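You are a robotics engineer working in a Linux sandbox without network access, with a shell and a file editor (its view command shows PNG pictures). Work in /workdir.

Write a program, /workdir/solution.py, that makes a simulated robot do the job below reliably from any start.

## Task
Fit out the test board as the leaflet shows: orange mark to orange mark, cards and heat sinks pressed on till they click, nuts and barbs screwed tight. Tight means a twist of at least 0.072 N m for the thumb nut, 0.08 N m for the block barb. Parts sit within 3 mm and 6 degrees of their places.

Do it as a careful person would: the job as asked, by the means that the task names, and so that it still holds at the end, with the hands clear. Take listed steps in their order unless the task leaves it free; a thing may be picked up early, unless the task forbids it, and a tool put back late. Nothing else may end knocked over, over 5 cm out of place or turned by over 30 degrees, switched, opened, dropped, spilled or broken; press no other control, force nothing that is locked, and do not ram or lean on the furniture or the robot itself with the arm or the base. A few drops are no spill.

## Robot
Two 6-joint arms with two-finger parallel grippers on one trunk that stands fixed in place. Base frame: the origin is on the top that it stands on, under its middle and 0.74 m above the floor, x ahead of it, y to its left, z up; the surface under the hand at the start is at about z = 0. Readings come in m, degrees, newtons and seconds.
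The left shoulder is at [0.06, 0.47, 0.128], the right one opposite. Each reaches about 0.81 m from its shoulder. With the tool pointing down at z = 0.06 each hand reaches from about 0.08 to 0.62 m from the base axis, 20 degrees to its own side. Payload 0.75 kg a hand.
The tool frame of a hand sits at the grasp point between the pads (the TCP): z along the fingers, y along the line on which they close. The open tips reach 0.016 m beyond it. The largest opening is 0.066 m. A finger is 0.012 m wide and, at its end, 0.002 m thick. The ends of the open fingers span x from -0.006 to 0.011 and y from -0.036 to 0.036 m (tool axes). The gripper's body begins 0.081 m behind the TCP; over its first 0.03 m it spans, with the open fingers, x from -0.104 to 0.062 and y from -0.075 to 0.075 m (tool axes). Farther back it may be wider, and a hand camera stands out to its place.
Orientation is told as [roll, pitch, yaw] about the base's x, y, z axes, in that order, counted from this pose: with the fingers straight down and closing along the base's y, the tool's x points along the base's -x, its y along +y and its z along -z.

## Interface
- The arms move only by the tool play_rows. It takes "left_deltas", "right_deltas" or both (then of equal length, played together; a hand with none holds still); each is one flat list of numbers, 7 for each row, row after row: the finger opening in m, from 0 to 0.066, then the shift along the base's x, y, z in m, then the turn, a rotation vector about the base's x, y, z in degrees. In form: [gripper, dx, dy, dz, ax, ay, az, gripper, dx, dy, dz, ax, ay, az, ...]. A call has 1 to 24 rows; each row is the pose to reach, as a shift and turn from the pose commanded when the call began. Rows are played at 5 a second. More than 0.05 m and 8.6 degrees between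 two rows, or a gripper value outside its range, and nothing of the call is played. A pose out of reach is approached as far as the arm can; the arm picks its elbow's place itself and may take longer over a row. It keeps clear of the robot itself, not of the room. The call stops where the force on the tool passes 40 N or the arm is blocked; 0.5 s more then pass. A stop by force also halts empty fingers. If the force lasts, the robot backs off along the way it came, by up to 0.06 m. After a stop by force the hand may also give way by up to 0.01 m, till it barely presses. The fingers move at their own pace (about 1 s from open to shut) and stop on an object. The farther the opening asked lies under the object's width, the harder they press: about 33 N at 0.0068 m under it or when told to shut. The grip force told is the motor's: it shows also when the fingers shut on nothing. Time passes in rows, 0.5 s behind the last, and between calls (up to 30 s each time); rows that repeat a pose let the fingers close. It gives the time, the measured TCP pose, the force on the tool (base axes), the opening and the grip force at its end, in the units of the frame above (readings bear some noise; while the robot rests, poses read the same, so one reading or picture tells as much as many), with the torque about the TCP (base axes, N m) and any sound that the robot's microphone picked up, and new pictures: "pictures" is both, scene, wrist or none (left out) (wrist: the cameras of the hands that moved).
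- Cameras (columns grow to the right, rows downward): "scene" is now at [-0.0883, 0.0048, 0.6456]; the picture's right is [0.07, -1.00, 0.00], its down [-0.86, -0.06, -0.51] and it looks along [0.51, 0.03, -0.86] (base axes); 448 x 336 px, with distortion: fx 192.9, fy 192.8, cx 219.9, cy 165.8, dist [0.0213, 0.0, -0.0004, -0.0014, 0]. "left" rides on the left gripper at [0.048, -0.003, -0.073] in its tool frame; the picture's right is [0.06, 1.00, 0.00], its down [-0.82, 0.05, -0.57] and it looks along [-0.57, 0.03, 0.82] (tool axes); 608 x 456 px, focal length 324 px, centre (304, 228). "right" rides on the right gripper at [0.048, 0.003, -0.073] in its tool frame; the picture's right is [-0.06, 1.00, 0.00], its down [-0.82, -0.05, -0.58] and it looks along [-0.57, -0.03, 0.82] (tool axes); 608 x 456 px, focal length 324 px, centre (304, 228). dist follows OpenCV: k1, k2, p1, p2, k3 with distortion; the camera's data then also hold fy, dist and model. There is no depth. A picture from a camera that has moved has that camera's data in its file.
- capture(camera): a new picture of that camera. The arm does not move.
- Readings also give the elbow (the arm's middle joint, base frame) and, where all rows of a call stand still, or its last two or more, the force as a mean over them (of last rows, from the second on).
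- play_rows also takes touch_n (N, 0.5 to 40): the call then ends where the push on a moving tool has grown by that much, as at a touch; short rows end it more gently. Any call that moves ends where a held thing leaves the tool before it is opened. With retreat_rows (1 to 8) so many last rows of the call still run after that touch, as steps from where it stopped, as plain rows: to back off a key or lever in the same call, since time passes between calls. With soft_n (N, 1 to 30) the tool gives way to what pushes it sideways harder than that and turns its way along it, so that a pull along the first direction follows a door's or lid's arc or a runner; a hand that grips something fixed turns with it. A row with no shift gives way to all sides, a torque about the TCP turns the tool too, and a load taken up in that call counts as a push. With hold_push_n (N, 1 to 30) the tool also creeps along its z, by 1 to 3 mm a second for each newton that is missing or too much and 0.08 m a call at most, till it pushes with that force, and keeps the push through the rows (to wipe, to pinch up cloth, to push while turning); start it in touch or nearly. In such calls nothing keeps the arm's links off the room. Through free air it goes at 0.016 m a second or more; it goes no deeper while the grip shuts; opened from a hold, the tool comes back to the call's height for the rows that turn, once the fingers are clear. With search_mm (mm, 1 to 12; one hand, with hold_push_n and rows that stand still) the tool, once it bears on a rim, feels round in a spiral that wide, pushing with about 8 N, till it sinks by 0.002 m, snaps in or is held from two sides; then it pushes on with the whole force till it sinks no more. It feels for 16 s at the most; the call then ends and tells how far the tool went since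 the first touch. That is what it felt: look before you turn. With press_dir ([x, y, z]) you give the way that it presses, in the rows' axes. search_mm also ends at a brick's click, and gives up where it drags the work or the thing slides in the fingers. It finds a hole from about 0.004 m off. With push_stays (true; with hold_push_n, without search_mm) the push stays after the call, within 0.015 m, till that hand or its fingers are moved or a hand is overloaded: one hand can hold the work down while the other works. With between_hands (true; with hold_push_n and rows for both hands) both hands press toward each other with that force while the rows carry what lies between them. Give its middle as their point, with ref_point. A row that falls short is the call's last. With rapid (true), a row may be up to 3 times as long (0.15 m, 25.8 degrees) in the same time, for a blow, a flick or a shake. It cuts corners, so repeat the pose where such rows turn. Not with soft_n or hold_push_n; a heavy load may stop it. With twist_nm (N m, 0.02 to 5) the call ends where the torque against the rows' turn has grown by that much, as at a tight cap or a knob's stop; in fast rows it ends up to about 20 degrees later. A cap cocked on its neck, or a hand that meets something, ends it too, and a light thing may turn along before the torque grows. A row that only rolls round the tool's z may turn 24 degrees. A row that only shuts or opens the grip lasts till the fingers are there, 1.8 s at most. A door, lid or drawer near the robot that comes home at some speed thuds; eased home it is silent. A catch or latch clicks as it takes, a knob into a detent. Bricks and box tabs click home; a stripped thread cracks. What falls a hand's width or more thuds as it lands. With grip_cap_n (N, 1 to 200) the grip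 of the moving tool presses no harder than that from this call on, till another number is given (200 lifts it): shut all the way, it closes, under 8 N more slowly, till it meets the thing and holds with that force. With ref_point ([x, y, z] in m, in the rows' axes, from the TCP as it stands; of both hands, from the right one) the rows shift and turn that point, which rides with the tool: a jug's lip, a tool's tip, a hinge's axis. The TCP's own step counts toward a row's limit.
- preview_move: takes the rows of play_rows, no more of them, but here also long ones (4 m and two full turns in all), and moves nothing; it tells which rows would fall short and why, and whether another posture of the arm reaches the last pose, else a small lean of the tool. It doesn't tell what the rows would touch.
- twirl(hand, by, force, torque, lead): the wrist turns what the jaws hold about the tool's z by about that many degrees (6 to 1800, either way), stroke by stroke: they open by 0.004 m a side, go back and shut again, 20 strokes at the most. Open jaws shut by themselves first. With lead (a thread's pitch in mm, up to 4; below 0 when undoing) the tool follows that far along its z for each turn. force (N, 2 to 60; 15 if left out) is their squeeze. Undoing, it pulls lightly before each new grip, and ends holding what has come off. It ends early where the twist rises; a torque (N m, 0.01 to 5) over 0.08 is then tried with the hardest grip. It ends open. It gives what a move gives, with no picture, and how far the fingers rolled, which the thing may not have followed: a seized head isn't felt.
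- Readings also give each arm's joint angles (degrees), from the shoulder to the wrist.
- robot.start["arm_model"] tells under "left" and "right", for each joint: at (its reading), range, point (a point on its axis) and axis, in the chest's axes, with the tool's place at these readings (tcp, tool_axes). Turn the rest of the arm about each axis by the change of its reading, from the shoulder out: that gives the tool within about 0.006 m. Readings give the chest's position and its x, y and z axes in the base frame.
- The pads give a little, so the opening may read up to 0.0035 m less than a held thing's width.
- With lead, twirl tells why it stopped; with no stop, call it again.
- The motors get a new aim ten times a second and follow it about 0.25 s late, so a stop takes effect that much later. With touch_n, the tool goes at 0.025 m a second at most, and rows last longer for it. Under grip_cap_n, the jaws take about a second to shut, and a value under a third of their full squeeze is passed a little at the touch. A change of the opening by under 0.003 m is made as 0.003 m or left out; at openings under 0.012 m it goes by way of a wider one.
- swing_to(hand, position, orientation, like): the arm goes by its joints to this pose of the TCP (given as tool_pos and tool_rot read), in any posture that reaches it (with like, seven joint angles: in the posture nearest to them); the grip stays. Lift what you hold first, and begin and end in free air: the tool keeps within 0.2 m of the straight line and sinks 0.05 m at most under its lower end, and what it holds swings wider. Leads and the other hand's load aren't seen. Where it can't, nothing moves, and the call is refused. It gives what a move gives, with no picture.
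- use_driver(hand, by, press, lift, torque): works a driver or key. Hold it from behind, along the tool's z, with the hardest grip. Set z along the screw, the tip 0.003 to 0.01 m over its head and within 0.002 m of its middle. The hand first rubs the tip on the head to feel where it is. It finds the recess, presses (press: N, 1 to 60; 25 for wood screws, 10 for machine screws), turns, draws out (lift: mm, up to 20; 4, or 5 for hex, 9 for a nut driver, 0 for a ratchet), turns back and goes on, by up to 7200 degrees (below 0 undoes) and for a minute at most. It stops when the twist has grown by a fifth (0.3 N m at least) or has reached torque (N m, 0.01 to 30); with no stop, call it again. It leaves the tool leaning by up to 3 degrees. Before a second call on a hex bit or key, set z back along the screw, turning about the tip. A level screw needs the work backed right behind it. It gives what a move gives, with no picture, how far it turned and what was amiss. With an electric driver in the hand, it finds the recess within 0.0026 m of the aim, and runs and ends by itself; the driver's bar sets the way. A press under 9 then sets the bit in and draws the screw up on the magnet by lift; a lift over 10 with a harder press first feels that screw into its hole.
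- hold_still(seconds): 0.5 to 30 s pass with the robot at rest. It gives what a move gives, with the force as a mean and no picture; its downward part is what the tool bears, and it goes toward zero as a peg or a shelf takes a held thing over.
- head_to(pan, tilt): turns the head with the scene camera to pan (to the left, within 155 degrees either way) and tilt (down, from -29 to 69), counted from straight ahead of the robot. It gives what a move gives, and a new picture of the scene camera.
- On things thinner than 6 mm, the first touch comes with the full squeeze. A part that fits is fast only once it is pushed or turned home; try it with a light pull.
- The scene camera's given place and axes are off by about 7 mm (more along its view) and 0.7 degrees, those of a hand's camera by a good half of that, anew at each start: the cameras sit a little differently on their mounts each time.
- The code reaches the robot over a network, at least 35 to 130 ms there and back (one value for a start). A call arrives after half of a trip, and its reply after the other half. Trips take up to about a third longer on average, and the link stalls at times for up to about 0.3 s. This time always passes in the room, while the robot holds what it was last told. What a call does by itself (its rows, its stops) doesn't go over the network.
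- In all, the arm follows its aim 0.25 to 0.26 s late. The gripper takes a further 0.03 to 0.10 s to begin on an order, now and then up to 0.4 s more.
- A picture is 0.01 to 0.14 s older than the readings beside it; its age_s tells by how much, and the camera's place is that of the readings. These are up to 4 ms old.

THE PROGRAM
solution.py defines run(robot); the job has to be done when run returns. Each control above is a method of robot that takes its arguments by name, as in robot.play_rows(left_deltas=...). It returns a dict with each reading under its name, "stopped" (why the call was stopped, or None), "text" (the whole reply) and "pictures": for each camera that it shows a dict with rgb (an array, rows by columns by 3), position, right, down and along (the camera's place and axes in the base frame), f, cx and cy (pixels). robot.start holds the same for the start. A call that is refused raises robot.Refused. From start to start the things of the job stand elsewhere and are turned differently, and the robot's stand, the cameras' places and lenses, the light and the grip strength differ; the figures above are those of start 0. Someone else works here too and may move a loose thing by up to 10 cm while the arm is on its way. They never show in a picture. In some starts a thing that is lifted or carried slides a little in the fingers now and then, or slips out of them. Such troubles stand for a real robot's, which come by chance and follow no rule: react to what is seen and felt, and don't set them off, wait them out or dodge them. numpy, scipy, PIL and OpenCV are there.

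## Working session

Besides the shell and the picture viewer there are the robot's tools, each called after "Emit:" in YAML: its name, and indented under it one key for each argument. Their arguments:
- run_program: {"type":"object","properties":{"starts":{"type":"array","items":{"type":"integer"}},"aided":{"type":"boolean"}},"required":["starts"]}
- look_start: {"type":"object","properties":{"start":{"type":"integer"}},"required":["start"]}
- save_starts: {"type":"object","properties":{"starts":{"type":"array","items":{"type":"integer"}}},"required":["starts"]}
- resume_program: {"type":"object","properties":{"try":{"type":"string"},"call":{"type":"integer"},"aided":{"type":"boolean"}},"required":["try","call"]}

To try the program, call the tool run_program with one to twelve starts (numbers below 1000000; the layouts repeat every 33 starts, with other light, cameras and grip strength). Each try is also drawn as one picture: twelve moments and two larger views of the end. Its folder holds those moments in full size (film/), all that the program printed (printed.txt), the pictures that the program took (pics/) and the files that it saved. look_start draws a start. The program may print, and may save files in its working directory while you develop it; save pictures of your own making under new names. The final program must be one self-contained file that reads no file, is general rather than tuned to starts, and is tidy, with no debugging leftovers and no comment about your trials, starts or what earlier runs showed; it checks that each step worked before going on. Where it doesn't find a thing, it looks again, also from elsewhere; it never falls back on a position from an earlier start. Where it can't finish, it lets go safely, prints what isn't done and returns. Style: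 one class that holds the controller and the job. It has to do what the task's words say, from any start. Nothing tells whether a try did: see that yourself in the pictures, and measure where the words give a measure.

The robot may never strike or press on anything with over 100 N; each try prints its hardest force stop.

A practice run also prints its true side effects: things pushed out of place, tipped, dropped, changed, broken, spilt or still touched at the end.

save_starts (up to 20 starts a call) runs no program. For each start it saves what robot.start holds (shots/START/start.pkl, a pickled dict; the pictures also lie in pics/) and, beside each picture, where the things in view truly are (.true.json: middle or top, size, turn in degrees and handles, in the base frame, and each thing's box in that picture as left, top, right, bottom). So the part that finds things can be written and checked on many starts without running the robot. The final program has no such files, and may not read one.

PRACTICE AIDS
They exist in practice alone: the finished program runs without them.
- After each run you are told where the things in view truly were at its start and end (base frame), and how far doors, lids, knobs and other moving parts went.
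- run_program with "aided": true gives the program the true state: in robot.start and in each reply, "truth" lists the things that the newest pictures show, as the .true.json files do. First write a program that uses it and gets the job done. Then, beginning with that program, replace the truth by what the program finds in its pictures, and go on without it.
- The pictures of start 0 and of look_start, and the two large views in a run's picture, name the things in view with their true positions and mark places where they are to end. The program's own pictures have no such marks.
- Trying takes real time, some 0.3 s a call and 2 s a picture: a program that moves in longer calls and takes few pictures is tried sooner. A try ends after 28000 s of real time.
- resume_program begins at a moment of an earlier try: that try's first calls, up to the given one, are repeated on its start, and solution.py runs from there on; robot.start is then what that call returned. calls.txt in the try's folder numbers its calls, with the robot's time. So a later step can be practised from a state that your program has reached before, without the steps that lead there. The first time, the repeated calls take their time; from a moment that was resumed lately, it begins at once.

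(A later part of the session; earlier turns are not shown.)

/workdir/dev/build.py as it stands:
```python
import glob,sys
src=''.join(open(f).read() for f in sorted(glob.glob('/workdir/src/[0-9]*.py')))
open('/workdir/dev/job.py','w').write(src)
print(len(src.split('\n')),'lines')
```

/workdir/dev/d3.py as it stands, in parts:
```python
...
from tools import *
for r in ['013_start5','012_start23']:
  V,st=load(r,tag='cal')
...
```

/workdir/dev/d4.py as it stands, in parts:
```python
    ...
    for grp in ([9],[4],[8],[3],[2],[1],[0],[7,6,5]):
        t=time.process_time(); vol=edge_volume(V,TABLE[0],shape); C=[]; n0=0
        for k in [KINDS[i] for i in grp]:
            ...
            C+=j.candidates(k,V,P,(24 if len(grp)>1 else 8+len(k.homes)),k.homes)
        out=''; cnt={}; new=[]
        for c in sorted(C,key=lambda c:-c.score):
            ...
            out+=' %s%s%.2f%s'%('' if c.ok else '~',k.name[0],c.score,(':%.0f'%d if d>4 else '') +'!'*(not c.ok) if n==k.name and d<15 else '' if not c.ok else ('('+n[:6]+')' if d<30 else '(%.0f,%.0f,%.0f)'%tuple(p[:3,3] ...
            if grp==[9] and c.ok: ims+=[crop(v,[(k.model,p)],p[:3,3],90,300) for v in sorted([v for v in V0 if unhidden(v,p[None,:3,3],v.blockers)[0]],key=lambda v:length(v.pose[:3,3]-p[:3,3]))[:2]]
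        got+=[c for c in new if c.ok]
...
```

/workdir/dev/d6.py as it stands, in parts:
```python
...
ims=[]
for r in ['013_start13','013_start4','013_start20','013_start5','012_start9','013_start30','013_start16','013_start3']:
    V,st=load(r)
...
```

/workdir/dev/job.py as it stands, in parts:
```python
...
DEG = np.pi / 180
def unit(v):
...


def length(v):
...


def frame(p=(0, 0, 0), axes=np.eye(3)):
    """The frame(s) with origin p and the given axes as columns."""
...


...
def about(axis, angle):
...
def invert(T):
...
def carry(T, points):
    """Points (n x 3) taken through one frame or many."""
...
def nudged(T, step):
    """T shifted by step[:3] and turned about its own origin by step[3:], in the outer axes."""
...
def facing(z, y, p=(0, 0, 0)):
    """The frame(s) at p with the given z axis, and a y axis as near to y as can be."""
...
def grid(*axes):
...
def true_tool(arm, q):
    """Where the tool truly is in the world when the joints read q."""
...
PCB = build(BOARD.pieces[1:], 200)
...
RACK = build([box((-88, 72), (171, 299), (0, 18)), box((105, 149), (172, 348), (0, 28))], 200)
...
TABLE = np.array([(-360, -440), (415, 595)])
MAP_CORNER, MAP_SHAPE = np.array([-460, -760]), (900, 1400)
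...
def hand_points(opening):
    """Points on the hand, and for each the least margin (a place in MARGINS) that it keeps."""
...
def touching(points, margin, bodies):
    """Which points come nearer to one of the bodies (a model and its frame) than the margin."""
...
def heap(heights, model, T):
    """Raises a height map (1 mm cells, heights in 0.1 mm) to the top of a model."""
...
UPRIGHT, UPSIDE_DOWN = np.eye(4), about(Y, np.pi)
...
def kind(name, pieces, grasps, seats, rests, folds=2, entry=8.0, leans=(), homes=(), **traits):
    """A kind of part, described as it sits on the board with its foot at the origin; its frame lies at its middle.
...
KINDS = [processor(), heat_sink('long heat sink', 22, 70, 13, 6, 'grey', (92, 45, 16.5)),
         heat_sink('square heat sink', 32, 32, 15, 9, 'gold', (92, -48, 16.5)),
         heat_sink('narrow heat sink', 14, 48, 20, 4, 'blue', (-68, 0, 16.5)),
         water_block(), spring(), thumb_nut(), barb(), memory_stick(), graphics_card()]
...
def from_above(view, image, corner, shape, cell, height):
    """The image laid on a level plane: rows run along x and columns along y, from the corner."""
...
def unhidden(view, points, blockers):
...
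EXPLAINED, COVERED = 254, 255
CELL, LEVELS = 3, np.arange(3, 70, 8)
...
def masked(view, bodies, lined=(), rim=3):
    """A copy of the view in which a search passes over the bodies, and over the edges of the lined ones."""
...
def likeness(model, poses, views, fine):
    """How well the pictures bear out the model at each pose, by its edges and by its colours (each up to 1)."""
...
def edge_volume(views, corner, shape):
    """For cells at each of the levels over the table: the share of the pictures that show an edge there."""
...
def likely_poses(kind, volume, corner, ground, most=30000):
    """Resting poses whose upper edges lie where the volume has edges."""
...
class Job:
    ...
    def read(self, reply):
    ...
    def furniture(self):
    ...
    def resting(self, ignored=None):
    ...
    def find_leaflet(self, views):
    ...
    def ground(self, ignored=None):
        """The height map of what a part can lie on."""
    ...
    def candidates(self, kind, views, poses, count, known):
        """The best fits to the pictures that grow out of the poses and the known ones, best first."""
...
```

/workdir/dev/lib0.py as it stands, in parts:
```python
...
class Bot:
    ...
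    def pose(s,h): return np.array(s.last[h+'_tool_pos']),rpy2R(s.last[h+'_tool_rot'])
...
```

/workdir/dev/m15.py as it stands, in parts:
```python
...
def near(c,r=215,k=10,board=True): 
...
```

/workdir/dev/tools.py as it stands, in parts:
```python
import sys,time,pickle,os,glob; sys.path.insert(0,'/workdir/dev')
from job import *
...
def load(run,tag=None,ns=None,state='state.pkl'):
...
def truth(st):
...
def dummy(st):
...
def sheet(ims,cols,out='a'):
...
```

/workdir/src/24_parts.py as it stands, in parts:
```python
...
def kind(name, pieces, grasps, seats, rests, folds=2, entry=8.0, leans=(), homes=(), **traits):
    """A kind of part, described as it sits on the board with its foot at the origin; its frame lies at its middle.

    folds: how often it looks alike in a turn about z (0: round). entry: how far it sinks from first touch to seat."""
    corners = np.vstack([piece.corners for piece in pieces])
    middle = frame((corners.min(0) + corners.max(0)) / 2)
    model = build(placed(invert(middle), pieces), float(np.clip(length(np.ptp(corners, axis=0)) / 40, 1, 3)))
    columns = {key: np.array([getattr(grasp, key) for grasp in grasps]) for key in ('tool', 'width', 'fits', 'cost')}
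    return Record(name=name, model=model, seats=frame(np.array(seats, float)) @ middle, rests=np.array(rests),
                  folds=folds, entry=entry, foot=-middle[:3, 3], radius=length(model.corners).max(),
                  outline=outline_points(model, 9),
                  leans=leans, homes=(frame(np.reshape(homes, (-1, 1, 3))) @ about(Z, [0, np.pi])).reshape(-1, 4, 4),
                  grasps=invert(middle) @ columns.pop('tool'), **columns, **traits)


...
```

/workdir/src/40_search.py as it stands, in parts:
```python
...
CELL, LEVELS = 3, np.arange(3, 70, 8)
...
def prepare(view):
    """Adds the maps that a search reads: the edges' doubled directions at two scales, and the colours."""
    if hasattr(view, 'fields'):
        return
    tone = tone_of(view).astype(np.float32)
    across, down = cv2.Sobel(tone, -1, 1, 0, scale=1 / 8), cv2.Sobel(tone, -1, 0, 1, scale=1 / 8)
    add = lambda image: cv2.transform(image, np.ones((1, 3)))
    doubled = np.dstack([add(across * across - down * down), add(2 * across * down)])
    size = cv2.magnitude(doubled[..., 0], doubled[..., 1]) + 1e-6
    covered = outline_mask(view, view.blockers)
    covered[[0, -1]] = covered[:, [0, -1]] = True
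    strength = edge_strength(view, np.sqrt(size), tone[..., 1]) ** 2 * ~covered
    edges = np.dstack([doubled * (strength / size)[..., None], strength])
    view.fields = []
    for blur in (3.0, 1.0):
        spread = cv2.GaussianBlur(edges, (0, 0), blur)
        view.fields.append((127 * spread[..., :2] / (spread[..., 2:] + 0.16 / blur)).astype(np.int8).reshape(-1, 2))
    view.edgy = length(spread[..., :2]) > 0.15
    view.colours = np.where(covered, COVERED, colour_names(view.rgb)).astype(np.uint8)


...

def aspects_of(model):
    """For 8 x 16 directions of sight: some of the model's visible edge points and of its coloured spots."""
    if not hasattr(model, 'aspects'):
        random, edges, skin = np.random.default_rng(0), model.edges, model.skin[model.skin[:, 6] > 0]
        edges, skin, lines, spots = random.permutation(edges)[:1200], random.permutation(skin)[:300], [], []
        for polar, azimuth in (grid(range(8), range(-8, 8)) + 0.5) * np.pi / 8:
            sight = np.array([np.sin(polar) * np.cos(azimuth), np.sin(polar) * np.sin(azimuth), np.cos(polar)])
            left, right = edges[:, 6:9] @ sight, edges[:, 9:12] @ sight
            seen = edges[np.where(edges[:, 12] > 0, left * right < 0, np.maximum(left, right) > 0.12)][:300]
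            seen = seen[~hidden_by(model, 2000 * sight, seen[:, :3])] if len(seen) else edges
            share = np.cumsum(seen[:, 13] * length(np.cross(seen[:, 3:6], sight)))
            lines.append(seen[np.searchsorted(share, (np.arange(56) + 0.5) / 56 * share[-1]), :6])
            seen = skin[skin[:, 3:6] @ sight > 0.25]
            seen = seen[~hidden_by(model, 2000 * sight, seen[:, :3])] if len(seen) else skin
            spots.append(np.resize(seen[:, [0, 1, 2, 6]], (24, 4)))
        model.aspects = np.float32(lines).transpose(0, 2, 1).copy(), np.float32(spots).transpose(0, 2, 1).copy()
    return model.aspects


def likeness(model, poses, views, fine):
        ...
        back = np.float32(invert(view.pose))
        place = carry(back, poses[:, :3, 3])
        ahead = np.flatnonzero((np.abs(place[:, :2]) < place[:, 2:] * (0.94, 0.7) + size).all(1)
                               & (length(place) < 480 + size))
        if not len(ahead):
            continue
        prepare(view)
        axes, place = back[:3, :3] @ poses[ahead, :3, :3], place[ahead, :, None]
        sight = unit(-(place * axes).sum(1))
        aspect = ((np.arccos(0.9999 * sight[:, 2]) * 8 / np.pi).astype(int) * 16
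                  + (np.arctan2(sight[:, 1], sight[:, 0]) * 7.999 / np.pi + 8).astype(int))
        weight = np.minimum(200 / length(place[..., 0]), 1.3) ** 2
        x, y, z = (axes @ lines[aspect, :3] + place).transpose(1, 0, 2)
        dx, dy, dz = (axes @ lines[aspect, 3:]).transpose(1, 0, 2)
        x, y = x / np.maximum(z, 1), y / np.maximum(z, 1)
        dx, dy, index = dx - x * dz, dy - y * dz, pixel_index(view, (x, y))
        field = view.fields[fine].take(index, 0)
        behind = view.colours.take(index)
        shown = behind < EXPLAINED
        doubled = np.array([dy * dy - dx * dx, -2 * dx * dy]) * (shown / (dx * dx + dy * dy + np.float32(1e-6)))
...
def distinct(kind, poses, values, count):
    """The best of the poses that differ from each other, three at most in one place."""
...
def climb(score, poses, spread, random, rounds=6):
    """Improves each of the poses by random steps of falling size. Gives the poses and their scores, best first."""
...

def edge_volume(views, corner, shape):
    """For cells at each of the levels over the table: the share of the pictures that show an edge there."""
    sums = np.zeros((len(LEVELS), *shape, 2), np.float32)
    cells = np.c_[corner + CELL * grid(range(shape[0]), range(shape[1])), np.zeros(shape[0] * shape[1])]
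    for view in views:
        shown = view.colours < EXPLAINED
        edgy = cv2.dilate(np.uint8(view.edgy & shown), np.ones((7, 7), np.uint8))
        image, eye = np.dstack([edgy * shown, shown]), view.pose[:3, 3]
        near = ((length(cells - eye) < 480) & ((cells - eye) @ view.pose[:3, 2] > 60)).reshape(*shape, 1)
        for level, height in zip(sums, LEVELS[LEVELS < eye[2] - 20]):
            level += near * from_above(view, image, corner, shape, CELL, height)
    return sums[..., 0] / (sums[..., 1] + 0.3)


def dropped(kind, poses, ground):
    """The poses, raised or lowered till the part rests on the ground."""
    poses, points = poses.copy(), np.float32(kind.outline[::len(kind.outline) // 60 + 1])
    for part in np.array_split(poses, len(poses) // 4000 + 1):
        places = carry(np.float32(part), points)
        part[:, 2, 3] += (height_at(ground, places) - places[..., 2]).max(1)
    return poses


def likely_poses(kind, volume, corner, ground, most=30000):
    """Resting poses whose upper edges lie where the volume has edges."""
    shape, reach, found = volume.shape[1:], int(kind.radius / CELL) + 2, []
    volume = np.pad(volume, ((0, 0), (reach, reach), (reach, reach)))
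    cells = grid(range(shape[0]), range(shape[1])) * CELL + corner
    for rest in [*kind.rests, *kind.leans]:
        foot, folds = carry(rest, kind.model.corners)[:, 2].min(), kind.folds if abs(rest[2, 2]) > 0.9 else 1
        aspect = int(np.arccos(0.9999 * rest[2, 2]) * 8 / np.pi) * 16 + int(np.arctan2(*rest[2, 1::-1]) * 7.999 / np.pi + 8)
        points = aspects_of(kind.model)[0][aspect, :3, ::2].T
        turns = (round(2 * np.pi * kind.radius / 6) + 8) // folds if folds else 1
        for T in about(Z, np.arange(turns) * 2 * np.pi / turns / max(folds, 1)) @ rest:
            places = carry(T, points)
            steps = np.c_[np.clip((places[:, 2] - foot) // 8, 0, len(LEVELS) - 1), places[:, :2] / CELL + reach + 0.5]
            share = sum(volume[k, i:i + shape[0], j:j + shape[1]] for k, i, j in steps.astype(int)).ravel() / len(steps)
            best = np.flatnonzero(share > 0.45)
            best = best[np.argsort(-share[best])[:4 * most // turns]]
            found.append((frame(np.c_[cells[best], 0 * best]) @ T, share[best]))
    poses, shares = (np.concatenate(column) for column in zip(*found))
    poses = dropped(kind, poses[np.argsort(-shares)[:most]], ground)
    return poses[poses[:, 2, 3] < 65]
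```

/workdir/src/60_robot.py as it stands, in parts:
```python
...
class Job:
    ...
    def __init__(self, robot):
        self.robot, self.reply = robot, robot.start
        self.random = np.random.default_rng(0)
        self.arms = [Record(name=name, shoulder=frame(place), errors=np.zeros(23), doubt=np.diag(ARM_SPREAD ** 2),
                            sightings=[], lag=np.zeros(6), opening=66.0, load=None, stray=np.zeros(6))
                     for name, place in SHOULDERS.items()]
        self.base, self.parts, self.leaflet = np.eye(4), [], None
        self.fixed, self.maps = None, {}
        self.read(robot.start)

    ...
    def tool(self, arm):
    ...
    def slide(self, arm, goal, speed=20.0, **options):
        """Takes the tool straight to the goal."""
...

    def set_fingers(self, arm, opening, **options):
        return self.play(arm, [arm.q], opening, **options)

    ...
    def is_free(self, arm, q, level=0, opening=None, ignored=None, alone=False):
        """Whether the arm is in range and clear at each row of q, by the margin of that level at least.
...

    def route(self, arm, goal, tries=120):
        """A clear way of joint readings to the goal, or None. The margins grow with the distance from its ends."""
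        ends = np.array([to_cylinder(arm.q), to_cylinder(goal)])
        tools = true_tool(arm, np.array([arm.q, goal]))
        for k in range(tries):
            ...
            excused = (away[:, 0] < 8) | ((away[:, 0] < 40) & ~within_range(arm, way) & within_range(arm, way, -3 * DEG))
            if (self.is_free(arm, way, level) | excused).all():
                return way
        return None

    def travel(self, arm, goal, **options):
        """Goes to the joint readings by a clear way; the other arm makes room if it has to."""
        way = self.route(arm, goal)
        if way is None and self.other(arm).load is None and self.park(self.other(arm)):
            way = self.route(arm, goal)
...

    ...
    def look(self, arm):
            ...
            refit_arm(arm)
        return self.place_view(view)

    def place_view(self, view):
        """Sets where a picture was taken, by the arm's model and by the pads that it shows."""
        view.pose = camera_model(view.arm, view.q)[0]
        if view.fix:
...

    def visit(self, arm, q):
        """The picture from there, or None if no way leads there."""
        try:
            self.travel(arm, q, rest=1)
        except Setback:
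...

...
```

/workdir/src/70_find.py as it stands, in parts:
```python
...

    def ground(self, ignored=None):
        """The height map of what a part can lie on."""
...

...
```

```bash
cd /workdir && cat > dev/d7.py <<'E'
import sys; sys.path.insert(0,'/workdir/dev')
from tools import *
for r,items in [('013_start13',[(5,(-195,-108,9)),(6,(21,-213,12)),(7,(188,-102,10))]),('012_start23',[(5,(-4,-128,14)),(5,(-166,-38,9)),(7,(101,-264,10))]),('013_start5',[(5,(0,-347,13)),(7,(-187,-166,10))])]:
    V,st=load(r); j=dummy(st); j.find_leaflet(V); g=j.ground(); F=j.furniture(); V=[masked(masked(v,F[2:],(),8),[(PCB,UPRIGHT),(RACK,UPRIGHT)],F[:2]) for v in V]
    shape=tuple((np.ptp(TABLE,axis=0)//CELL).astype(int)); vol=edge_volume(V,TABLE[0],shape)
    for i,c in items:
        k=KINDS[i]; P=likely_poses(k,vol,TABLE[0],g); near=length(P[:,:3,3]-c)<5; e,t=likeness(k.model,P,V,0); s=e+0.5*t
        Q=np.array([frame(c)@about(Z,a)@rest for rest in k.rests for a in np.arange(24)*15*DEG]); e2,t2=likeness(k.model,Q,V,0); b=np.argmax(e2+.5*t2)
        C=j.candidates(k,V,Q,3,k.homes)[0]; ij=((np.array(c[:2])-TABLE[0])/3).astype(int)
        print(r,k.name,'vol',vol[:3,ij[0],ij[1]],len(P),near.sum(),'coarse best near %.2f'%(s[near].max() if near.any() else 0),'top',np.sort(s)[::-1][[0,100,1000]],'truth coarse %.2f %.2f'%(e2[b],t2[b]),'climbed %.2f'%C.score,np.ravel(likeness(k.model,C.pose[None],V,1)),C.pose[:3,3]-c)
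E
python3 dev/d7.py
```

```text
013_start13 mounting spring vol [0.93 0.94 0.94] 30000 91 coarse best near 0.57 top [0.63 0.53 0.46] truth coarse 0.22 0.77 climbed 0.74 [0.35 0.79] [-0.61  0.26  0.68]
013_start13 thumb nut vol [0.95 0.96 0.96] 30000 150 coarse best near 0.48 top [0.78 0.6  0.5 ] truth coarse 0.29 0.53 climbed 0.73 [0.43 0.62] [0.22 0.29 0.84]
013_start13 block barb vol [0.98 0.97 0.97] 30000 199 coarse best near 0.40 top [0.48 0.37 0.27] truth coarse 0.07 0.68 climbed 0.61 [0.24 0.74] [0.06 0.19 0.08]
012_start23 mounting spring vol [0.97 0.95 0.93] 30000 0 coarse best near 0.00 top [0.68 0.58 0.51] truth coarse 0.17 0.82 climbed 0.77 [0.33 0.86] [0.03 0.2  0.29]
012_start23 mounting spring vol [0.96 0.96 0.96] 30000 140 coarse best near 0.68 top [0.68 0.58 0.51] truth coarse 0.29 0.83 climbed 0.88 [0.47 0.83] [0.96 0.43 0.19]
012_start23 block barb vol [0.94 0.94 0.94] 30000 188 coarse best near 0.43 top [0.46 0.33 0.24] truth coarse 0.12 0.64 climbed 0.70 [0.3  0.79] [-0.03  0.02  0.35]
013_start5 mounting spring vol [0.   0.91 0.94] 30000 0 coarse best near 0.00 top [0.65 0.53 0.47] truth coarse 0.15 0.66 climbed 0.67 [0.31 0.73] [-0.31 -0.19  0.35]
013_start5 block barb vol [0.96 0.96 0.96] 30000 200 coarse best near 0.40 top [0.47 0.36 0.28] truth coarse 0.04 0.71 climbed 0.68 [0.3  0.76] [-0.44 -0.78 -0.92]
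```

```bash
cd /workdir && cat > dev/d7.py <<'E'
import sys; sys.path.insert(0,'/workdir/dev')
from tools import *
def knots(views,corner,shape,levels=(10,15)):
    sums=np.zeros((len(levels),*shape,2),np.float32); cells=np.c_[corner+CELL*grid(range(shape[0]),range(shape[1])),np.zeros(shape[0]*shape[1])]
    for v in views:
        shown=v.colours<EXPLAINED; e=v.fields[1].reshape(456,608,2).astype(np.float32)/127*(v.edgy&shown)[...,None]
        b=cv2.GaussianBlur(np.dstack([e,length(e)]),(0,0),5); iso=np.minimum(b[...,2]-length(b[...,:2]),0.3)/0.3
        eye=v.pose[:3,3]; near=((length(cells-eye)<480)&((cells-eye)@v.pose[:3,2]>60)).reshape(*shape,1)
        for l,h in zip(sums,levels): l+=near*from_above(v,np.dstack([iso*shown,shown]).astype(np.float32),corner,shape,CELL,h)
    return (sums[...,0]/(sums[...,1]+0.5)).max(0)
ims=[]
for r in sorted(glob.glob('runs/01[23]*')):
    if '26' in r: continue
    V,st=load(r[5:]); j=dummy(st); j.find_leaflet(V); F=j.furniture(); T=truth(st)
    V=[masked(masked(v,F[2:],(),8),[(PCB,UPRIGHT),(RACK,UPRIGHT)],F[:2]) for v in V]
    shape=tuple((np.ptp(TABLE,axis=0)//CELL).astype(int)); K=cv2.GaussianBlur(knots(V,TABLE[0],shape),(0,0),1)
    ij=np.argwhere((K==cv2.dilate(K,np.ones((7,7))))&(K>0.15)); val=K[tuple(ij.T)]; P=ij*CELL+TABLE[0]
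    big=[c for n,c,*_ in T if n in KIND and KIND[n].folds for _ in [0]]; rad=[KIND[n].radius for n,c,*_ in T if n in KIND and KIND[n].folds]
    keep=np.array([all(length(p-c[:2])>q for c,q in zip(big,rad)) for p in P]); P,val=P[keep],val[keep]; o=np.argsort(-val); P,val=P[o],val[o]
    out=[]
    for n,c,*_ in T:
        if n in KIND and not KIND[n].folds: d=length(P-c[:2]); i=d.argmin(); out.append('%s%d/%.2f/%.0f'%(n[0],i,val[i],d[i]))
    print(r[5:],len(P),' '.join(out)); ims.append(cv2.cvtColor(np.uint8(K[::-1,::-1]*255),cv2.COLOR_GRAY2RGB))
sheet(ims,5)
E
python3 dev/d7.py
```

```text
012_start0 29 m0/0.89/4 m5/0.83/1 m1/0.88/2 m2/0.87/1 t8/0.79/2 t6/0.81/4 t4/0.84/2 t7/0.81/5 b9/0.75/12 b3/0.87/7
012_start23 33 t7/0.77/0 m2/0.82/1 t10/0.70/4 m12/0.43/4 m1/0.87/1 m0/0.90/1 t8/0.75/1 t6/0.78/2 b4/0.80/11 b5/0.79/8
012_start9 28 m5/0.80/2 t6/0.78/1 m2/0.87/1 m12/0.46/5 m1/0.88/3 t7/0.78/4 t4/0.85/3 t8/0.76/1 b9/0.73/8 b0/0.89/6
013_start13 32 t7/0.79/2 m2/0.86/4 m1/0.86/3 m3/0.85/2 m0/0.88/0 t9/0.76/1 t6/0.81/4 t5/0.82/6 b4/0.83/8 b8/0.76/13
013_start16 39 m10/0.69/5 m0/0.93/1 m1/0.91/1 m2/0.90/1 t5/0.85/5 t4/0.87/3 t3/0.90/2 t9/0.75/1 b6/0.83/9 b11/0.64/11
013_start20 34 m5/0.85/6 m8/0.81/4 m4/0.85/1 m1/0.89/1 t7/0.82/2 t3/0.85/1 t10/0.73/1 t6/0.83/1 b0/0.90/7 b2/0.85/9
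013_start3 29 m11/0.62/5 m6/0.82/1 m5/0.83/2 m3/0.85/1 t9/0.75/4 t10/0.70/2 t4/0.85/1 t1/0.88/1 b2/0.87/11 b0/0.90/10
013_start30 26 m6/0.79/3 m5/0.81/2 m10/0.76/2 m2/0.84/1 t7/0.78/5 t4/0.82/4 t12/0.66/12 t0/0.87/1 b11/0.72/11 b8/0.77/12
013_start4 26 t4/0.84/4 m5/0.83/3 t8/0.74/4 m0/0.90/0 m7/0.75/6 m1/0.87/2 t2/0.87/1 t6/0.82/2 b3/0.85/10 b10/0.61/6
013_start5 40 m18/0.67/3 m2/0.87/2 m0/0.89/1 m1/0.88/2 t16/0.69/3 t7/0.80/6 t4/0.82/3 t3/0.83/1 b5/0.80/10 b10/0.78/10
```

View /workdir/v/a.png

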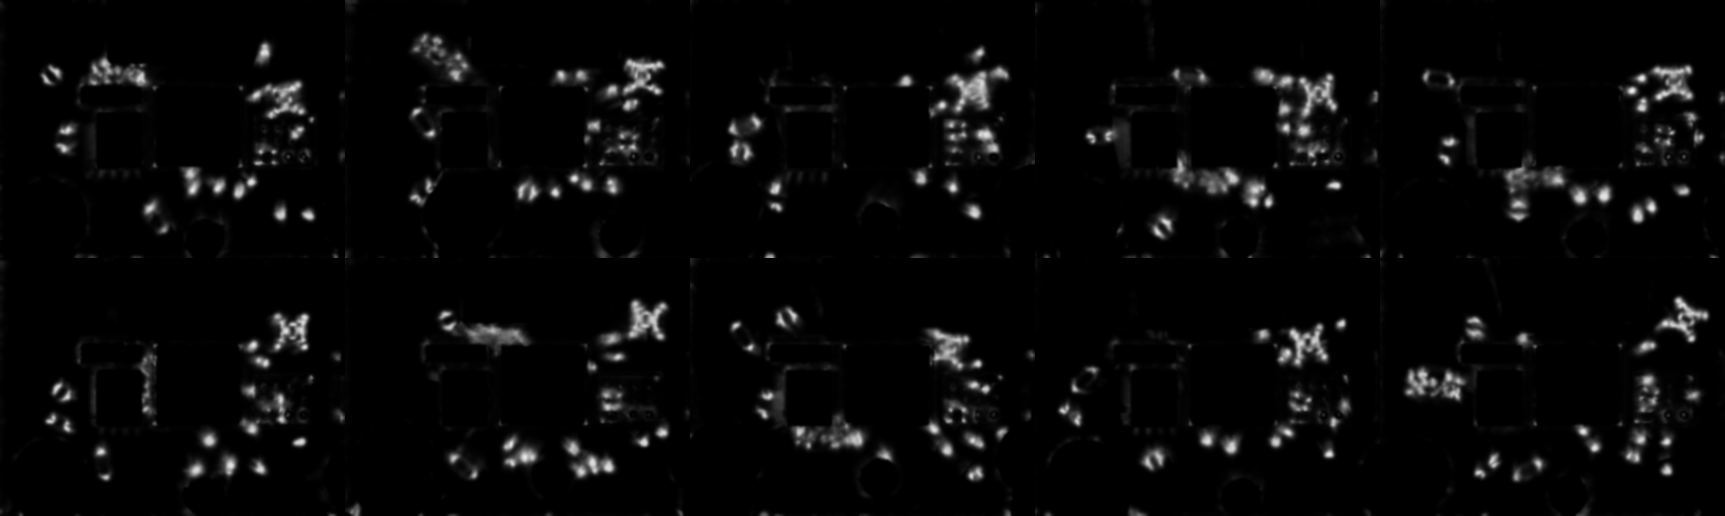

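```bash
cd /workdir && python3 - <<'E'
s=open('src/40_search.py').read()
s=s.replace("    for blur in (3.0, 1.0):","    for blur in (float(np.clip(550 / view.pose[2, 3], 2, 4)), 1.0):")
s=s.replace('''    view.edgy = length(spread[..., :2]) > 0.15
''','''    edgy = np.uint8(length(spread[..., :2]) > 0.15)
    edges = view.fields[1].reshape(*edgy.shape, 2) * edgy[..., None] / np.float32(127)
    spread = cv2.GaussianBlur(np.dstack([edges, length(edges)]), (0, 0), 5)
    view.edgy = cv2.dilate(255 * edgy, np.ones((7, 7), np.uint8))
    view.knotty = np.uint8(np.clip(850 * (spread[..., 2] - length(spread[..., :2])), 0, 255))
''')
a=s.index("def edge_volume("); b=s.index("def dropped(")
s=s[:a]+'''def volume_of(views, name, region, levels):
    """The mean of one of the pictures' maps, from 0 to 1, in the cells of the region at each of the levels."""
    shape = tuple((np.ptp(region, axis=0) // CELL).astype(int))
    cells, sums = region[0] + CELL * grid(*map(range, shape)), np.zeros((len(levels), *shape, 2), np.float32)
    for view in views:
        rays = np.c_[cells, np.zeros(len(cells))] - view.pose[:3, 3]
        near = ((length(rays) < 480) & (rays @ view.pose[:3, 2] > 60)).reshape(*shape, 1)
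        image = np.dstack([getattr(view, name), np.full_like(view.colours, 255)]) * (view.colours < EXPLAINED)[..., None]
        for level, height in zip(sums, levels[levels < view.pose[2, 3] - 20]):
            level += near * from_above(view, image, region[0], shape, CELL, height)
    return sums[..., 0] / (sums[..., 1] + 100)


def knots_in(views, region):
    """The places where edges of all directions meet, as on a small part, and how strongly; strongest first."""
    knots = cv2.GaussianBlur(volume_of(views, 'knotty', region, np.array([10, 16, 26])).max(0), (0, 0), 1.3)
    cells = np.argwhere((knots == cv2.dilate(knots, np.ones((7, 7)))) & (knots > 0.25))
    order = np.argsort(-knots[tuple(cells.T)])
    return region[0] + CELL * cells[order], knots[tuple(cells[order].T)]


def orientations(kind):
    """The ways in which a part may lie, each as a list of its turns about the vertical."""
    for rest in [*kind.rests, *kind.leans]:
        folds = kind.folds if abs(rest[2, 2]) > 0.9 else 1
        turns = (round(2 * np.pi * kind.radius / 6) + 8) // folds if folds else 1
        yield about(Z, np.arange(turns) * 2 * np.pi / turns / max(folds, 1)) @ rest


'''+s[b:]
s=s[:s.index("def likely_poses(")]+'''def poses_around(kind, place):
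    steps = grid(*[np.arange(-12.5, 13, 2.5)] * 2, [0])
    spots = frame(np.r_[place, 0] + steps[length(steps) < 0.75 * kind.radius])
    return (spots[:, None] @ np.vstack(list(orientations(kind)))).reshape(-1, 4, 4)


def poses_on_edges(kind, views, region, most=20000):
    """The poses in the region at which the part's upper edges lie best on edges in the pictures."""
    reach, found = int(kind.radius / CELL) + 2, []
    volume = volume_of(views, 'edgy', region + CELL * reach * np.array([[-1], [1]]), LEVELS)
    rows, columns = np.array(volume.shape[1:]) - 2 * reach
    cells = np.c_[region[0] + CELL * grid(range(rows), range(columns)), np.zeros(rows * columns)]
    for turns in orientations(kind):
        points = aspects_of(kind.model)[0][aspect_of(turns[0, 2, :3]), :3, ::2].T
        for T in turns:
            places = carry(T, points) - carry(T, kind.model.corners)[:, 2].min() * Z
            steps = np.c_[np.clip(places[:, 2] // 8, 0, len(LEVELS) - 1), places[:, :2] / CELL + reach + 0.5]
            share = sum(volume[k, i:i + rows, j:j + columns] for k, i, j in steps.astype(int)).ravel() / len(steps)
            best = np.flatnonzero(share > 0.45)
            best = best[np.argsort(-share[best])[:4 * most // len(turns)]]
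            found.append((frame(cells[best]) @ T, share[best]))
    poses, shares = (np.concatenate(column) for column in zip(*found))
    return poses[np.argsort(-shares)[:most]]
'''
s=s.replace('''        sight = unit(-(place * axes).sum(1))
        aspect = ((np.arccos(0.9999 * sight[:, 2]) * 8 / np.pi).astype(int) * 16
                  + (np.arctan2(sight[:, 1], sight[:, 0]) * 7.999 / np.pi + 8).astype(int))
''','''        aspect = aspect_of(unit(-(place * axes).sum(1)))
''')
s=s.replace('''def aspects_of(model):''','''def aspect_of(sight):
    polar, azimuth = np.arccos(0.9999 * sight[..., 2]), np.arctan2(sight[..., 1], sight[..., 0])
    return (polar * 8 / np.pi).astype(int) * 16 + (azimuth * 7.999 / np.pi + 8).astype(int)


def aspects_of(model):''')
open('src/40_search.py','w').write(s)
s=open('src/70_find.py').read()
s=s[:s.index('    def ground(')]+'''    def ground(self):
        """The height map of what a part can lie on."""
        heights = np.zeros(MAP_SHAPE, np.int16)
        for model, T in self.furniture()[:-1] + self.resting():
            heap(heights, model, T)
        return cv2.erode(heights, np.ones((5, 5), np.uint8))

    def candidates(self, kind, views, poses, count, known=()):
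        """The best fits to the pictures that grow out of the poses and the known ones, best first."""
        def score(poses, fine):
            edges, tints = likeness(kind.model, poses, views, fine)
            at_home = (length(poses[:, None, :3, 3] - kind.homes[:, :3, 3]) < 7).any(1) & (poses[:, 2, 2] > 0.95)
            return edges + 0.5 * tints + 0.25 * at_home

        poses = poses[poses[:, 2, 3] < 70]
        poses = np.vstack([distinct(kind, poses, score(poses, 0), count), np.reshape(known, (-1, 4, 4))])
        if not len(poses):
            return []
        sway = min(8 / kind.radius, 0.25)
        poses, values = climb(score, poses, (2.5, 2.5, 1.5, sway / 2, sway / 2, sway), self.random, 4)
        poses, values = climb(score, poses[:count], (1.5, 1.5, 1.5, sway / 2, sway / 2, sway / 2), self.random, 5)
        return [Record(kind=kind, pose=pose, score=value) for pose, value in zip(poses, values)]
'''
open('src/70_find.py','w').write(s)
s=open('dev/d4.py').read()
a=s.index("        t=time.process_time(); vol"); b=s.index("        out=''; cnt")
s=s[:a]+'''        C=[]
        if len(grp)==1: k=KINDS[grp[0]]; C=j.candidates(k,V,dropped(k,poses_on_edges(k,V,TABLE),g),8+len(k.homes),k.homes)
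        else:
            t=time.process_time(); kn,kv=knots_in(V,TABLE)
            for p,x in list(zip(kn,kv))[:20]:
                W=[v for v in V if unhidden(v,np.r_[p,10][None],[])[0]]
                cs=[(j.candidates(KINDS[i],W,dropped(KINDS[i],poses_around(KINDS[i],p),g),3) or [Record(score=0)])[0] for i in grp]
                cs.sort(key=lambda c:-c.score); cs[0].next=cs[1].score; cs[0].knot=x; C+=cs[:1]*bool(cs[0].score)
            line+='%.0fs'%(time.process_time()-t)
'''+s[b:]
s=s.replace("            if grp==[9] and c.ok","            if len(grp)>1: out+='/%.0f/%.0f'%(100*(c.score-c.next),100*c.knot)\n            if grp==[9] and c.ok")
open('dev/d4.py','w').write(s)
E
python3 dev/build.py
python3 dev/d4.py 013_start13 013_start4 013_start20 013_start5 012_start0 & python3 dev/d4.py 012_start9 013_start30 013_start16 013_start3 012_start23; wait
```

```text
1459 lines
013_start13 20s  g0.82 | w0.87 | m0.85 m0.83 m0.78 m0.78 ~m0.52 | n0.93 ~n0.37 | s0.75 ~s0.52:13! | l0.84 ~l0.75 | p0.73:5 ~p0.52 |5s t0.91/26/82 t0.89/25/81 t0.88/23/79 m0.85/9/89 m0.83/5/87 m0.74/1/85 m0.73/6/87 t0.71/19/84 b0.69/24/81 ~t0.63/0/75 ~b0.60!/15/73 ~t0.58/3/61 ~m0.57/2/67 ~b0.54/26/58 ~t0.54/2/63 | MISS block barb [ 188. -102.   10.] 12
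013_start4 18s  g1.09 | w0.90 | m0.89 m0.81 m0.73 m0.73 ~m0.44 | n0.94 ~n0.42 | s0.79 ~s0.58 | l0.90 ~l0.78:14! | p0.94 ~p0.46 |5s t0.96/27/80 m0.89/13/84 t0.89/27/74 m0.87/7/82 t0.86/24/82 m0.85/4/88 t0.85/24/86 b0.76/21/72 m0.74/6/87 ~t0.56/3/54 ~t0.54/4/54 ~b0.53:5!/6/69 ~m0.52/4/66 ~b0.47/15/55 | MISS block barb [ -36. -337.   14.] 5
013_start20 15s  g0.77(33,132,20) | w0.95 | m0.86 m0.81(-9,186,22) m0.75 m0.71(-8,219,23) ~m0.54 | n0.99 ~n0.68:13! | s0.94 ~s0.51 | l0.94 | p0.89 ~p0.55 |3s t0.97/27/78 t0.92/27/81 t0.90/24/85 t0.85/22/82 m0.81/11/87 m0.81/4/86 ~t0.75/1/86 b0.72/22/89 b0.69/19/82 m0.66/6/87 ~t0.55/6/66 ~m0.54/0/59 ~m0.53/1/71 ~m0.53/0/66 | MISS mounting spring [-139. -311.    9.] 3
013_start5 15s  g0.87(32,430,9) | w0.86 | m0.85 m0.80 m0.71 m0.69 ~m0.41 | n0.91 ~n0.45 | s0.81 ~s0.58 | l0.92 | p0.87 ~p0.47 |4s t0.95/27/81 t0.89/25/69 m0.88/14/90 m0.88/9/86 t0.87/19/85 m0.86/7/84 t0.72/20/85 b0.67/22/71 b0.66/20/78 m0.65/13/85 ~m0.64/2/59 ~t0.57/4/60 ~m0.55/3/59 ~b0.54/15/65 ~t0.53/1/59 |
012_start0 16s  g0.71 ~g0.37 | w0.86 | m0.94 m0.82 m0.79 m0.79 ~m0.40 | n0.88 ~n0.44:14! | s0.81 ~s0.61 | l0.79 ~l0.75:12! | p0.93 ~p0.49 |4s t0.94/13/87 t0.87/13/81 m0.86/8/80 t0.81/17/80 b0.79/37/87 m0.78/3/87 m0.77/10/86 m0.76/11/86 ~t0.61!/4/82 ~b0.59:5!/31/72 ~b0.57/37/61 ~t0.55/2/56 ~t0.53/2/55 ~m0.51/1/60 | MISS thumb nut [-110.   22.    8.] 12 MISS block barb [  14. -299.   14.] 5
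012_start9 21s  g1.13 | w0.86 | m0.85 m0.83 m0.81 m0.72 ~m0.44 | n0.77 ~n0.68:12! | s0.74 ~s0.58 | l0.81 ~l0.77:14! | p0.92 ~p0.46 |6s t0.96/29/76 t0.95/24/84 t0.87/19/86 m0.85/9/86 m0.83/9/86 m0.80/7/77 t0.75/22/86 b0.73/51/89 m0.72/6/88 ~b0.61!/14/73 ~t0.56/3/55 ~m0.56/2/58 ~t0.54/1/52 ~t0.52/1/53 ~b0.49/36/62 | MISS block barb [ 192. -341.   10.] 3
013_start30 19s  g0.75 ~g0.52:13! | w0.85 | m0.94 m0.93 m0.82 m0.72 ~m0.48 | n0.77 ~n0.62:14! | s0.85 ~s0.55 | l0.97 | p0.96 ~p0.49 |5s t0.93/22/91 t0.93/28/81 t0.86/21/75 m0.83/16/81 m0.79/2/82 m0.77/13/85 b0.73/19/81 m0.71/4/81 t0.69/2/79 ~b0.60!/7/75 ~t0.55/4/63 ~b0.53/9/61 ~t0.53/3/54 | MISS block barb [-241. -265.   10.] 5
013_start16 15s  g0.70(-116,130,12) ~g0.43 | w0.87 | m0.88 m0.85 m0.79 m0.75 ~m0.45 | n0.86 ~n0.47:14! | s0.78 ~s0.46 | l0.92 ~l0.79:11! | p0.98 ~p0.49 |4s m0.90/4/90 t0.89/20/77 t0.88/24/91 t0.85/22/86 m0.84/3/89 t0.83/16/84 m0.81/8/89 b0.73/26/81 ~t0.64/0/74 ~t0.58/2/59 ~b0.56!/6/79 ~t0.55/5/65 ~b0.54/43/62 ~b0.54/32/61 ~m0.52/2/57 ~m0.51/4/65 | MISS mounting spring [   2. -363.    6.] 3 MISS block barb [  52. -342.   14.] 3
013_start3 18s  ~g0.50:8! ~g0.42 | w0.83 | m0.83 m0.76 m0.75 m0.73 ~m0.46 | n0.90 ~n0.45 | s0.85 ~s0.51 | l0.85 ~l0.80:14! | p0.73 ~p0.48 |5s t0.95/25/83 t0.90/26/69 m0.90/13/78 t0.84/22/77 t0.82/9/89 m0.80/10/86 m0.71/6/82 m0.69/3/69 b0.69/23/89 b0.64/12/88 ~m0.52/3/61 ~t0.39/1/67 | MISS graphics card [179. 130.  17.] 7
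012_start23 20s  g0.88 | w0.92 | m0.91 m0.86 m0.85 m0.84 ~m0.59 | n0.82 ~n0.46 | s0.73 ~s0.55 | l0.91:5 ~l0.87:10! | p0.89 ~p0.50 |5s t0.99/29/79 t0.99/32/77 t0.93/29/75 t0.90/23/72 m0.88/4/85 m0.85/3/88 m0.82/11/88 b0.73/26/75 m0.72/9/85 b0.68/21/65 ~t0.59/5/61 ~t0.54/3/56 ~t0.54/1/61 ~m0.53/3/63 ~b0.51/31/66 |
```

```bash
cd /workdir && python3 - <<'E'
s=open('src/24_parts.py').read()
s=s.replace('''    columns = {key''','''    grasps = [grasp for grasp in grasps if not touching(
        carry(invert(middle) @ grasp.tool, hand_points(grasp.width + 2)[0]), -0.3, [(model, UPRIGHT)]).any()]
    columns = {key''')
s=s.rstrip('\n')+'''
SMALL_KINDS = [kind for kind in KINDS if not kind.folds]
LARGE_KINDS = [KINDS[k] for k in (9, 4, 8, 3, 2, 1, 0)]


def spins_of(kind):
    """The turns about its z axis that leave a part as it was."""
    count = kind.folds or 24
    return about(Z, np.arange(count) * 2 * np.pi / count)


def levelled(kind, pose):
    """The pose, with a round part's y axis level; and that set straight on its nearest rest, if it is near one."""
    if not kind.folds:
        pose = facing(pose[:3, 2], np.cross(Z, pose[:3, 2]) + 0.3 * Y * (abs(pose[2, 2]) > 0.98), pose[:3, 3])
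        pose = pose @ about(Z, np.pi * (pose[2, 0] > 0.5))
    ups = np.vstack([kind.rests[:, 2, :3], -kind.rests[:, 2, :3], Z]) @ pose[:3, :3].T
    up = ups[np.argmax(ups[:, 2])]
    return pose, nudged(pose, np.r_[0, 0, 0, np.cross(up, Z)]) if up[2] > np.cos(5 * DEG + 0.8 / kind.radius) else None
'''
open('src/24_parts.py','w').write(s)
s=open('src/60_robot.py').read()
s=s.replace('''        self.fixed, self.maps = None, {}
''','''        self.fixed, self.maps, self.blanks = None, {}, []
''')
s=s.replace('''    def set_fingers(self''','''    def settle(self, arm, goal, within=0.3, tries=4):
        """Corrects the tool's place till it is that near to the goal, at the tips and 60 mm around them."""
        goal = nudged(goal, -arm.stray)
        for _ in range(tries):
            miss = gap(goal @ frame(TIP * Z), self.tool(arm) @ frame(TIP * Z))
            if length(miss[:2]) < within and abs(miss[2]) < 2 * within and 60 * length(miss[3:]) < 2 * within:
                break
            self.slide(arm, goal, 8, rest=1)

    def set_fingers(self''')
s=s.replace('''        return self.place_view(view)

    def place_view''','''        self.place_view(view)
        arm.stray = gap(view.tool, true_tool(arm, view.q))
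        return view

    def place_view''')
s=s.replace('''        way = self.route(arm, goal)
        if way is None and self.other''','''        way, arm.stray = self.route(arm, goal), np.zeros(6)
        if way is None and self.other''')
s=s.replace('''    def visit(self, arm, q):
        """The picture from there, or None if no way leads there."""
        try:
            self.travel(arm, q, rest=1)''','''    def visit(self, arm, q):
        """The picture from there, or None if no way leads there."""
        try:
            self.travel(arm, q, rest=1, opening=66)''')
s=s.replace("def route(self, arm, goal, tries=120):","def route(self, arm, goal, opening=None, tries=120):")
s=s.replace("            if (self.is_free(arm, way, level) | excused).all():","            if all((self.is_free(arm, way, level, width) | excused | (away[:, end] < 60)).all()\n                   for width, end in ((arm.width, 1), (opening, 0)) if width) and (\n                    self.is_free(arm, way, level, min(arm.width, opening or 66)) | excused).all():")
open('src/60_robot.py','w').write(s)
E
grep -n "def route" -A 40 src/60_robot.py | head -60
```

```text
166:    def route(self, arm, goal, opening=None, tries=120):
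167-        """A clear way of joint readings to the goal, or None. The margins grow with the distance from its ends."""
168-        ends = np.array([to_cylinder(arm.q), to_cylinder(goal)])
169-        tools = true_tool(arm, np.array([arm.q, goal]))
170-        for k in range(tries):
171-            size = min(k / 40, 1) * self.random.uniform(0.3, 1)
172-            bends = ends + size * (self.random.normal(size=(2, 6)) * (0.25, 70, 50, 0.2, 0.2, 0.5) + (0, -30, 170, 0, 0, 0))
173-            bends[:, 3:5] += size * self.random.random() * ((0, np.pi) - ends[:, 3:5])
174-            bends[:, 1] = np.minimum(bends[:, 1], np.sqrt(np.maximum(600 ** 2 - bends[:, 2] ** 2, 0)))
175-            stops = [arm.q, *(from_cylinder(bends) if k else []), goal]
176-            way = np.vstack([self.arc_way(a, b) for a, b in zip(stops, stops[1:])])
177-            marks = carry(true_tool(arm, way), HAND_MARKS)[:, None] - carry(tools, HAND_MARKS)
178-            away = length(marks).mean(-1)
179-            level = np.minimum(np.digitize(away.min(1), (12, 28, 55, 100)), 4 - 3 * k // tries)
180-            excused = (away[:, 0] < 8) | ((away[:, 0] < 40) & ~within_range(arm, way) & within_range(arm, way, -3 * DEG))
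181-            if all((self.is_free(arm, way, level, width) | excused | (away[:, end] < 60)).all()
182-                   for width, end in ((arm.width, 1), (opening, 0)) if width) and (
183-                    self.is_free(arm, way, level, min(arm.width, opening or 66)) | excused).all():
184-                return way
185-        return None
186-
187-    def travel(self, arm, goal, **options):
188-        """Goes to the joint readings by a clear way; the other arm makes room if it has to."""
189-        way, arm.stray = self.route(arm, goal), np.zeros(6)
190-        if way is None and self.other(arm).load is None and self.park(self.other(arm)):
191-            way = self.route(arm, goal)
192-        if way is None:
193-            raise Setback(f'no clear way for the {arm.name} arm')
194-        if not self.follow(arm, way, 50 if arm.load is None else 36, **options) and self.reply['stopped']:
195-            raise Setback(self.reply['stopped'])
196-
197-    def parking(self, arm, outward):
198-        side = 1 if arm.name == 'left' else -1
199-        return from_cylinder(np.array([side * outward * DEG, 230, 300, 0, np.pi, 0]))
200-
201-    def park(self, arm):
202-        """Takes the arm out of the other's way. Tells whether it moved."""
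203-        places = np.array([self.parking(arm, outward) for outward in (25, 15, 5, -5)])
204-        for goal in places[self.is_free(arm, places, 3)][:1]:
205-            way = self.route(arm, goal) if np.abs(goal - arm.q).max() > 5 * DEG else None
206-            if way is not None:
```

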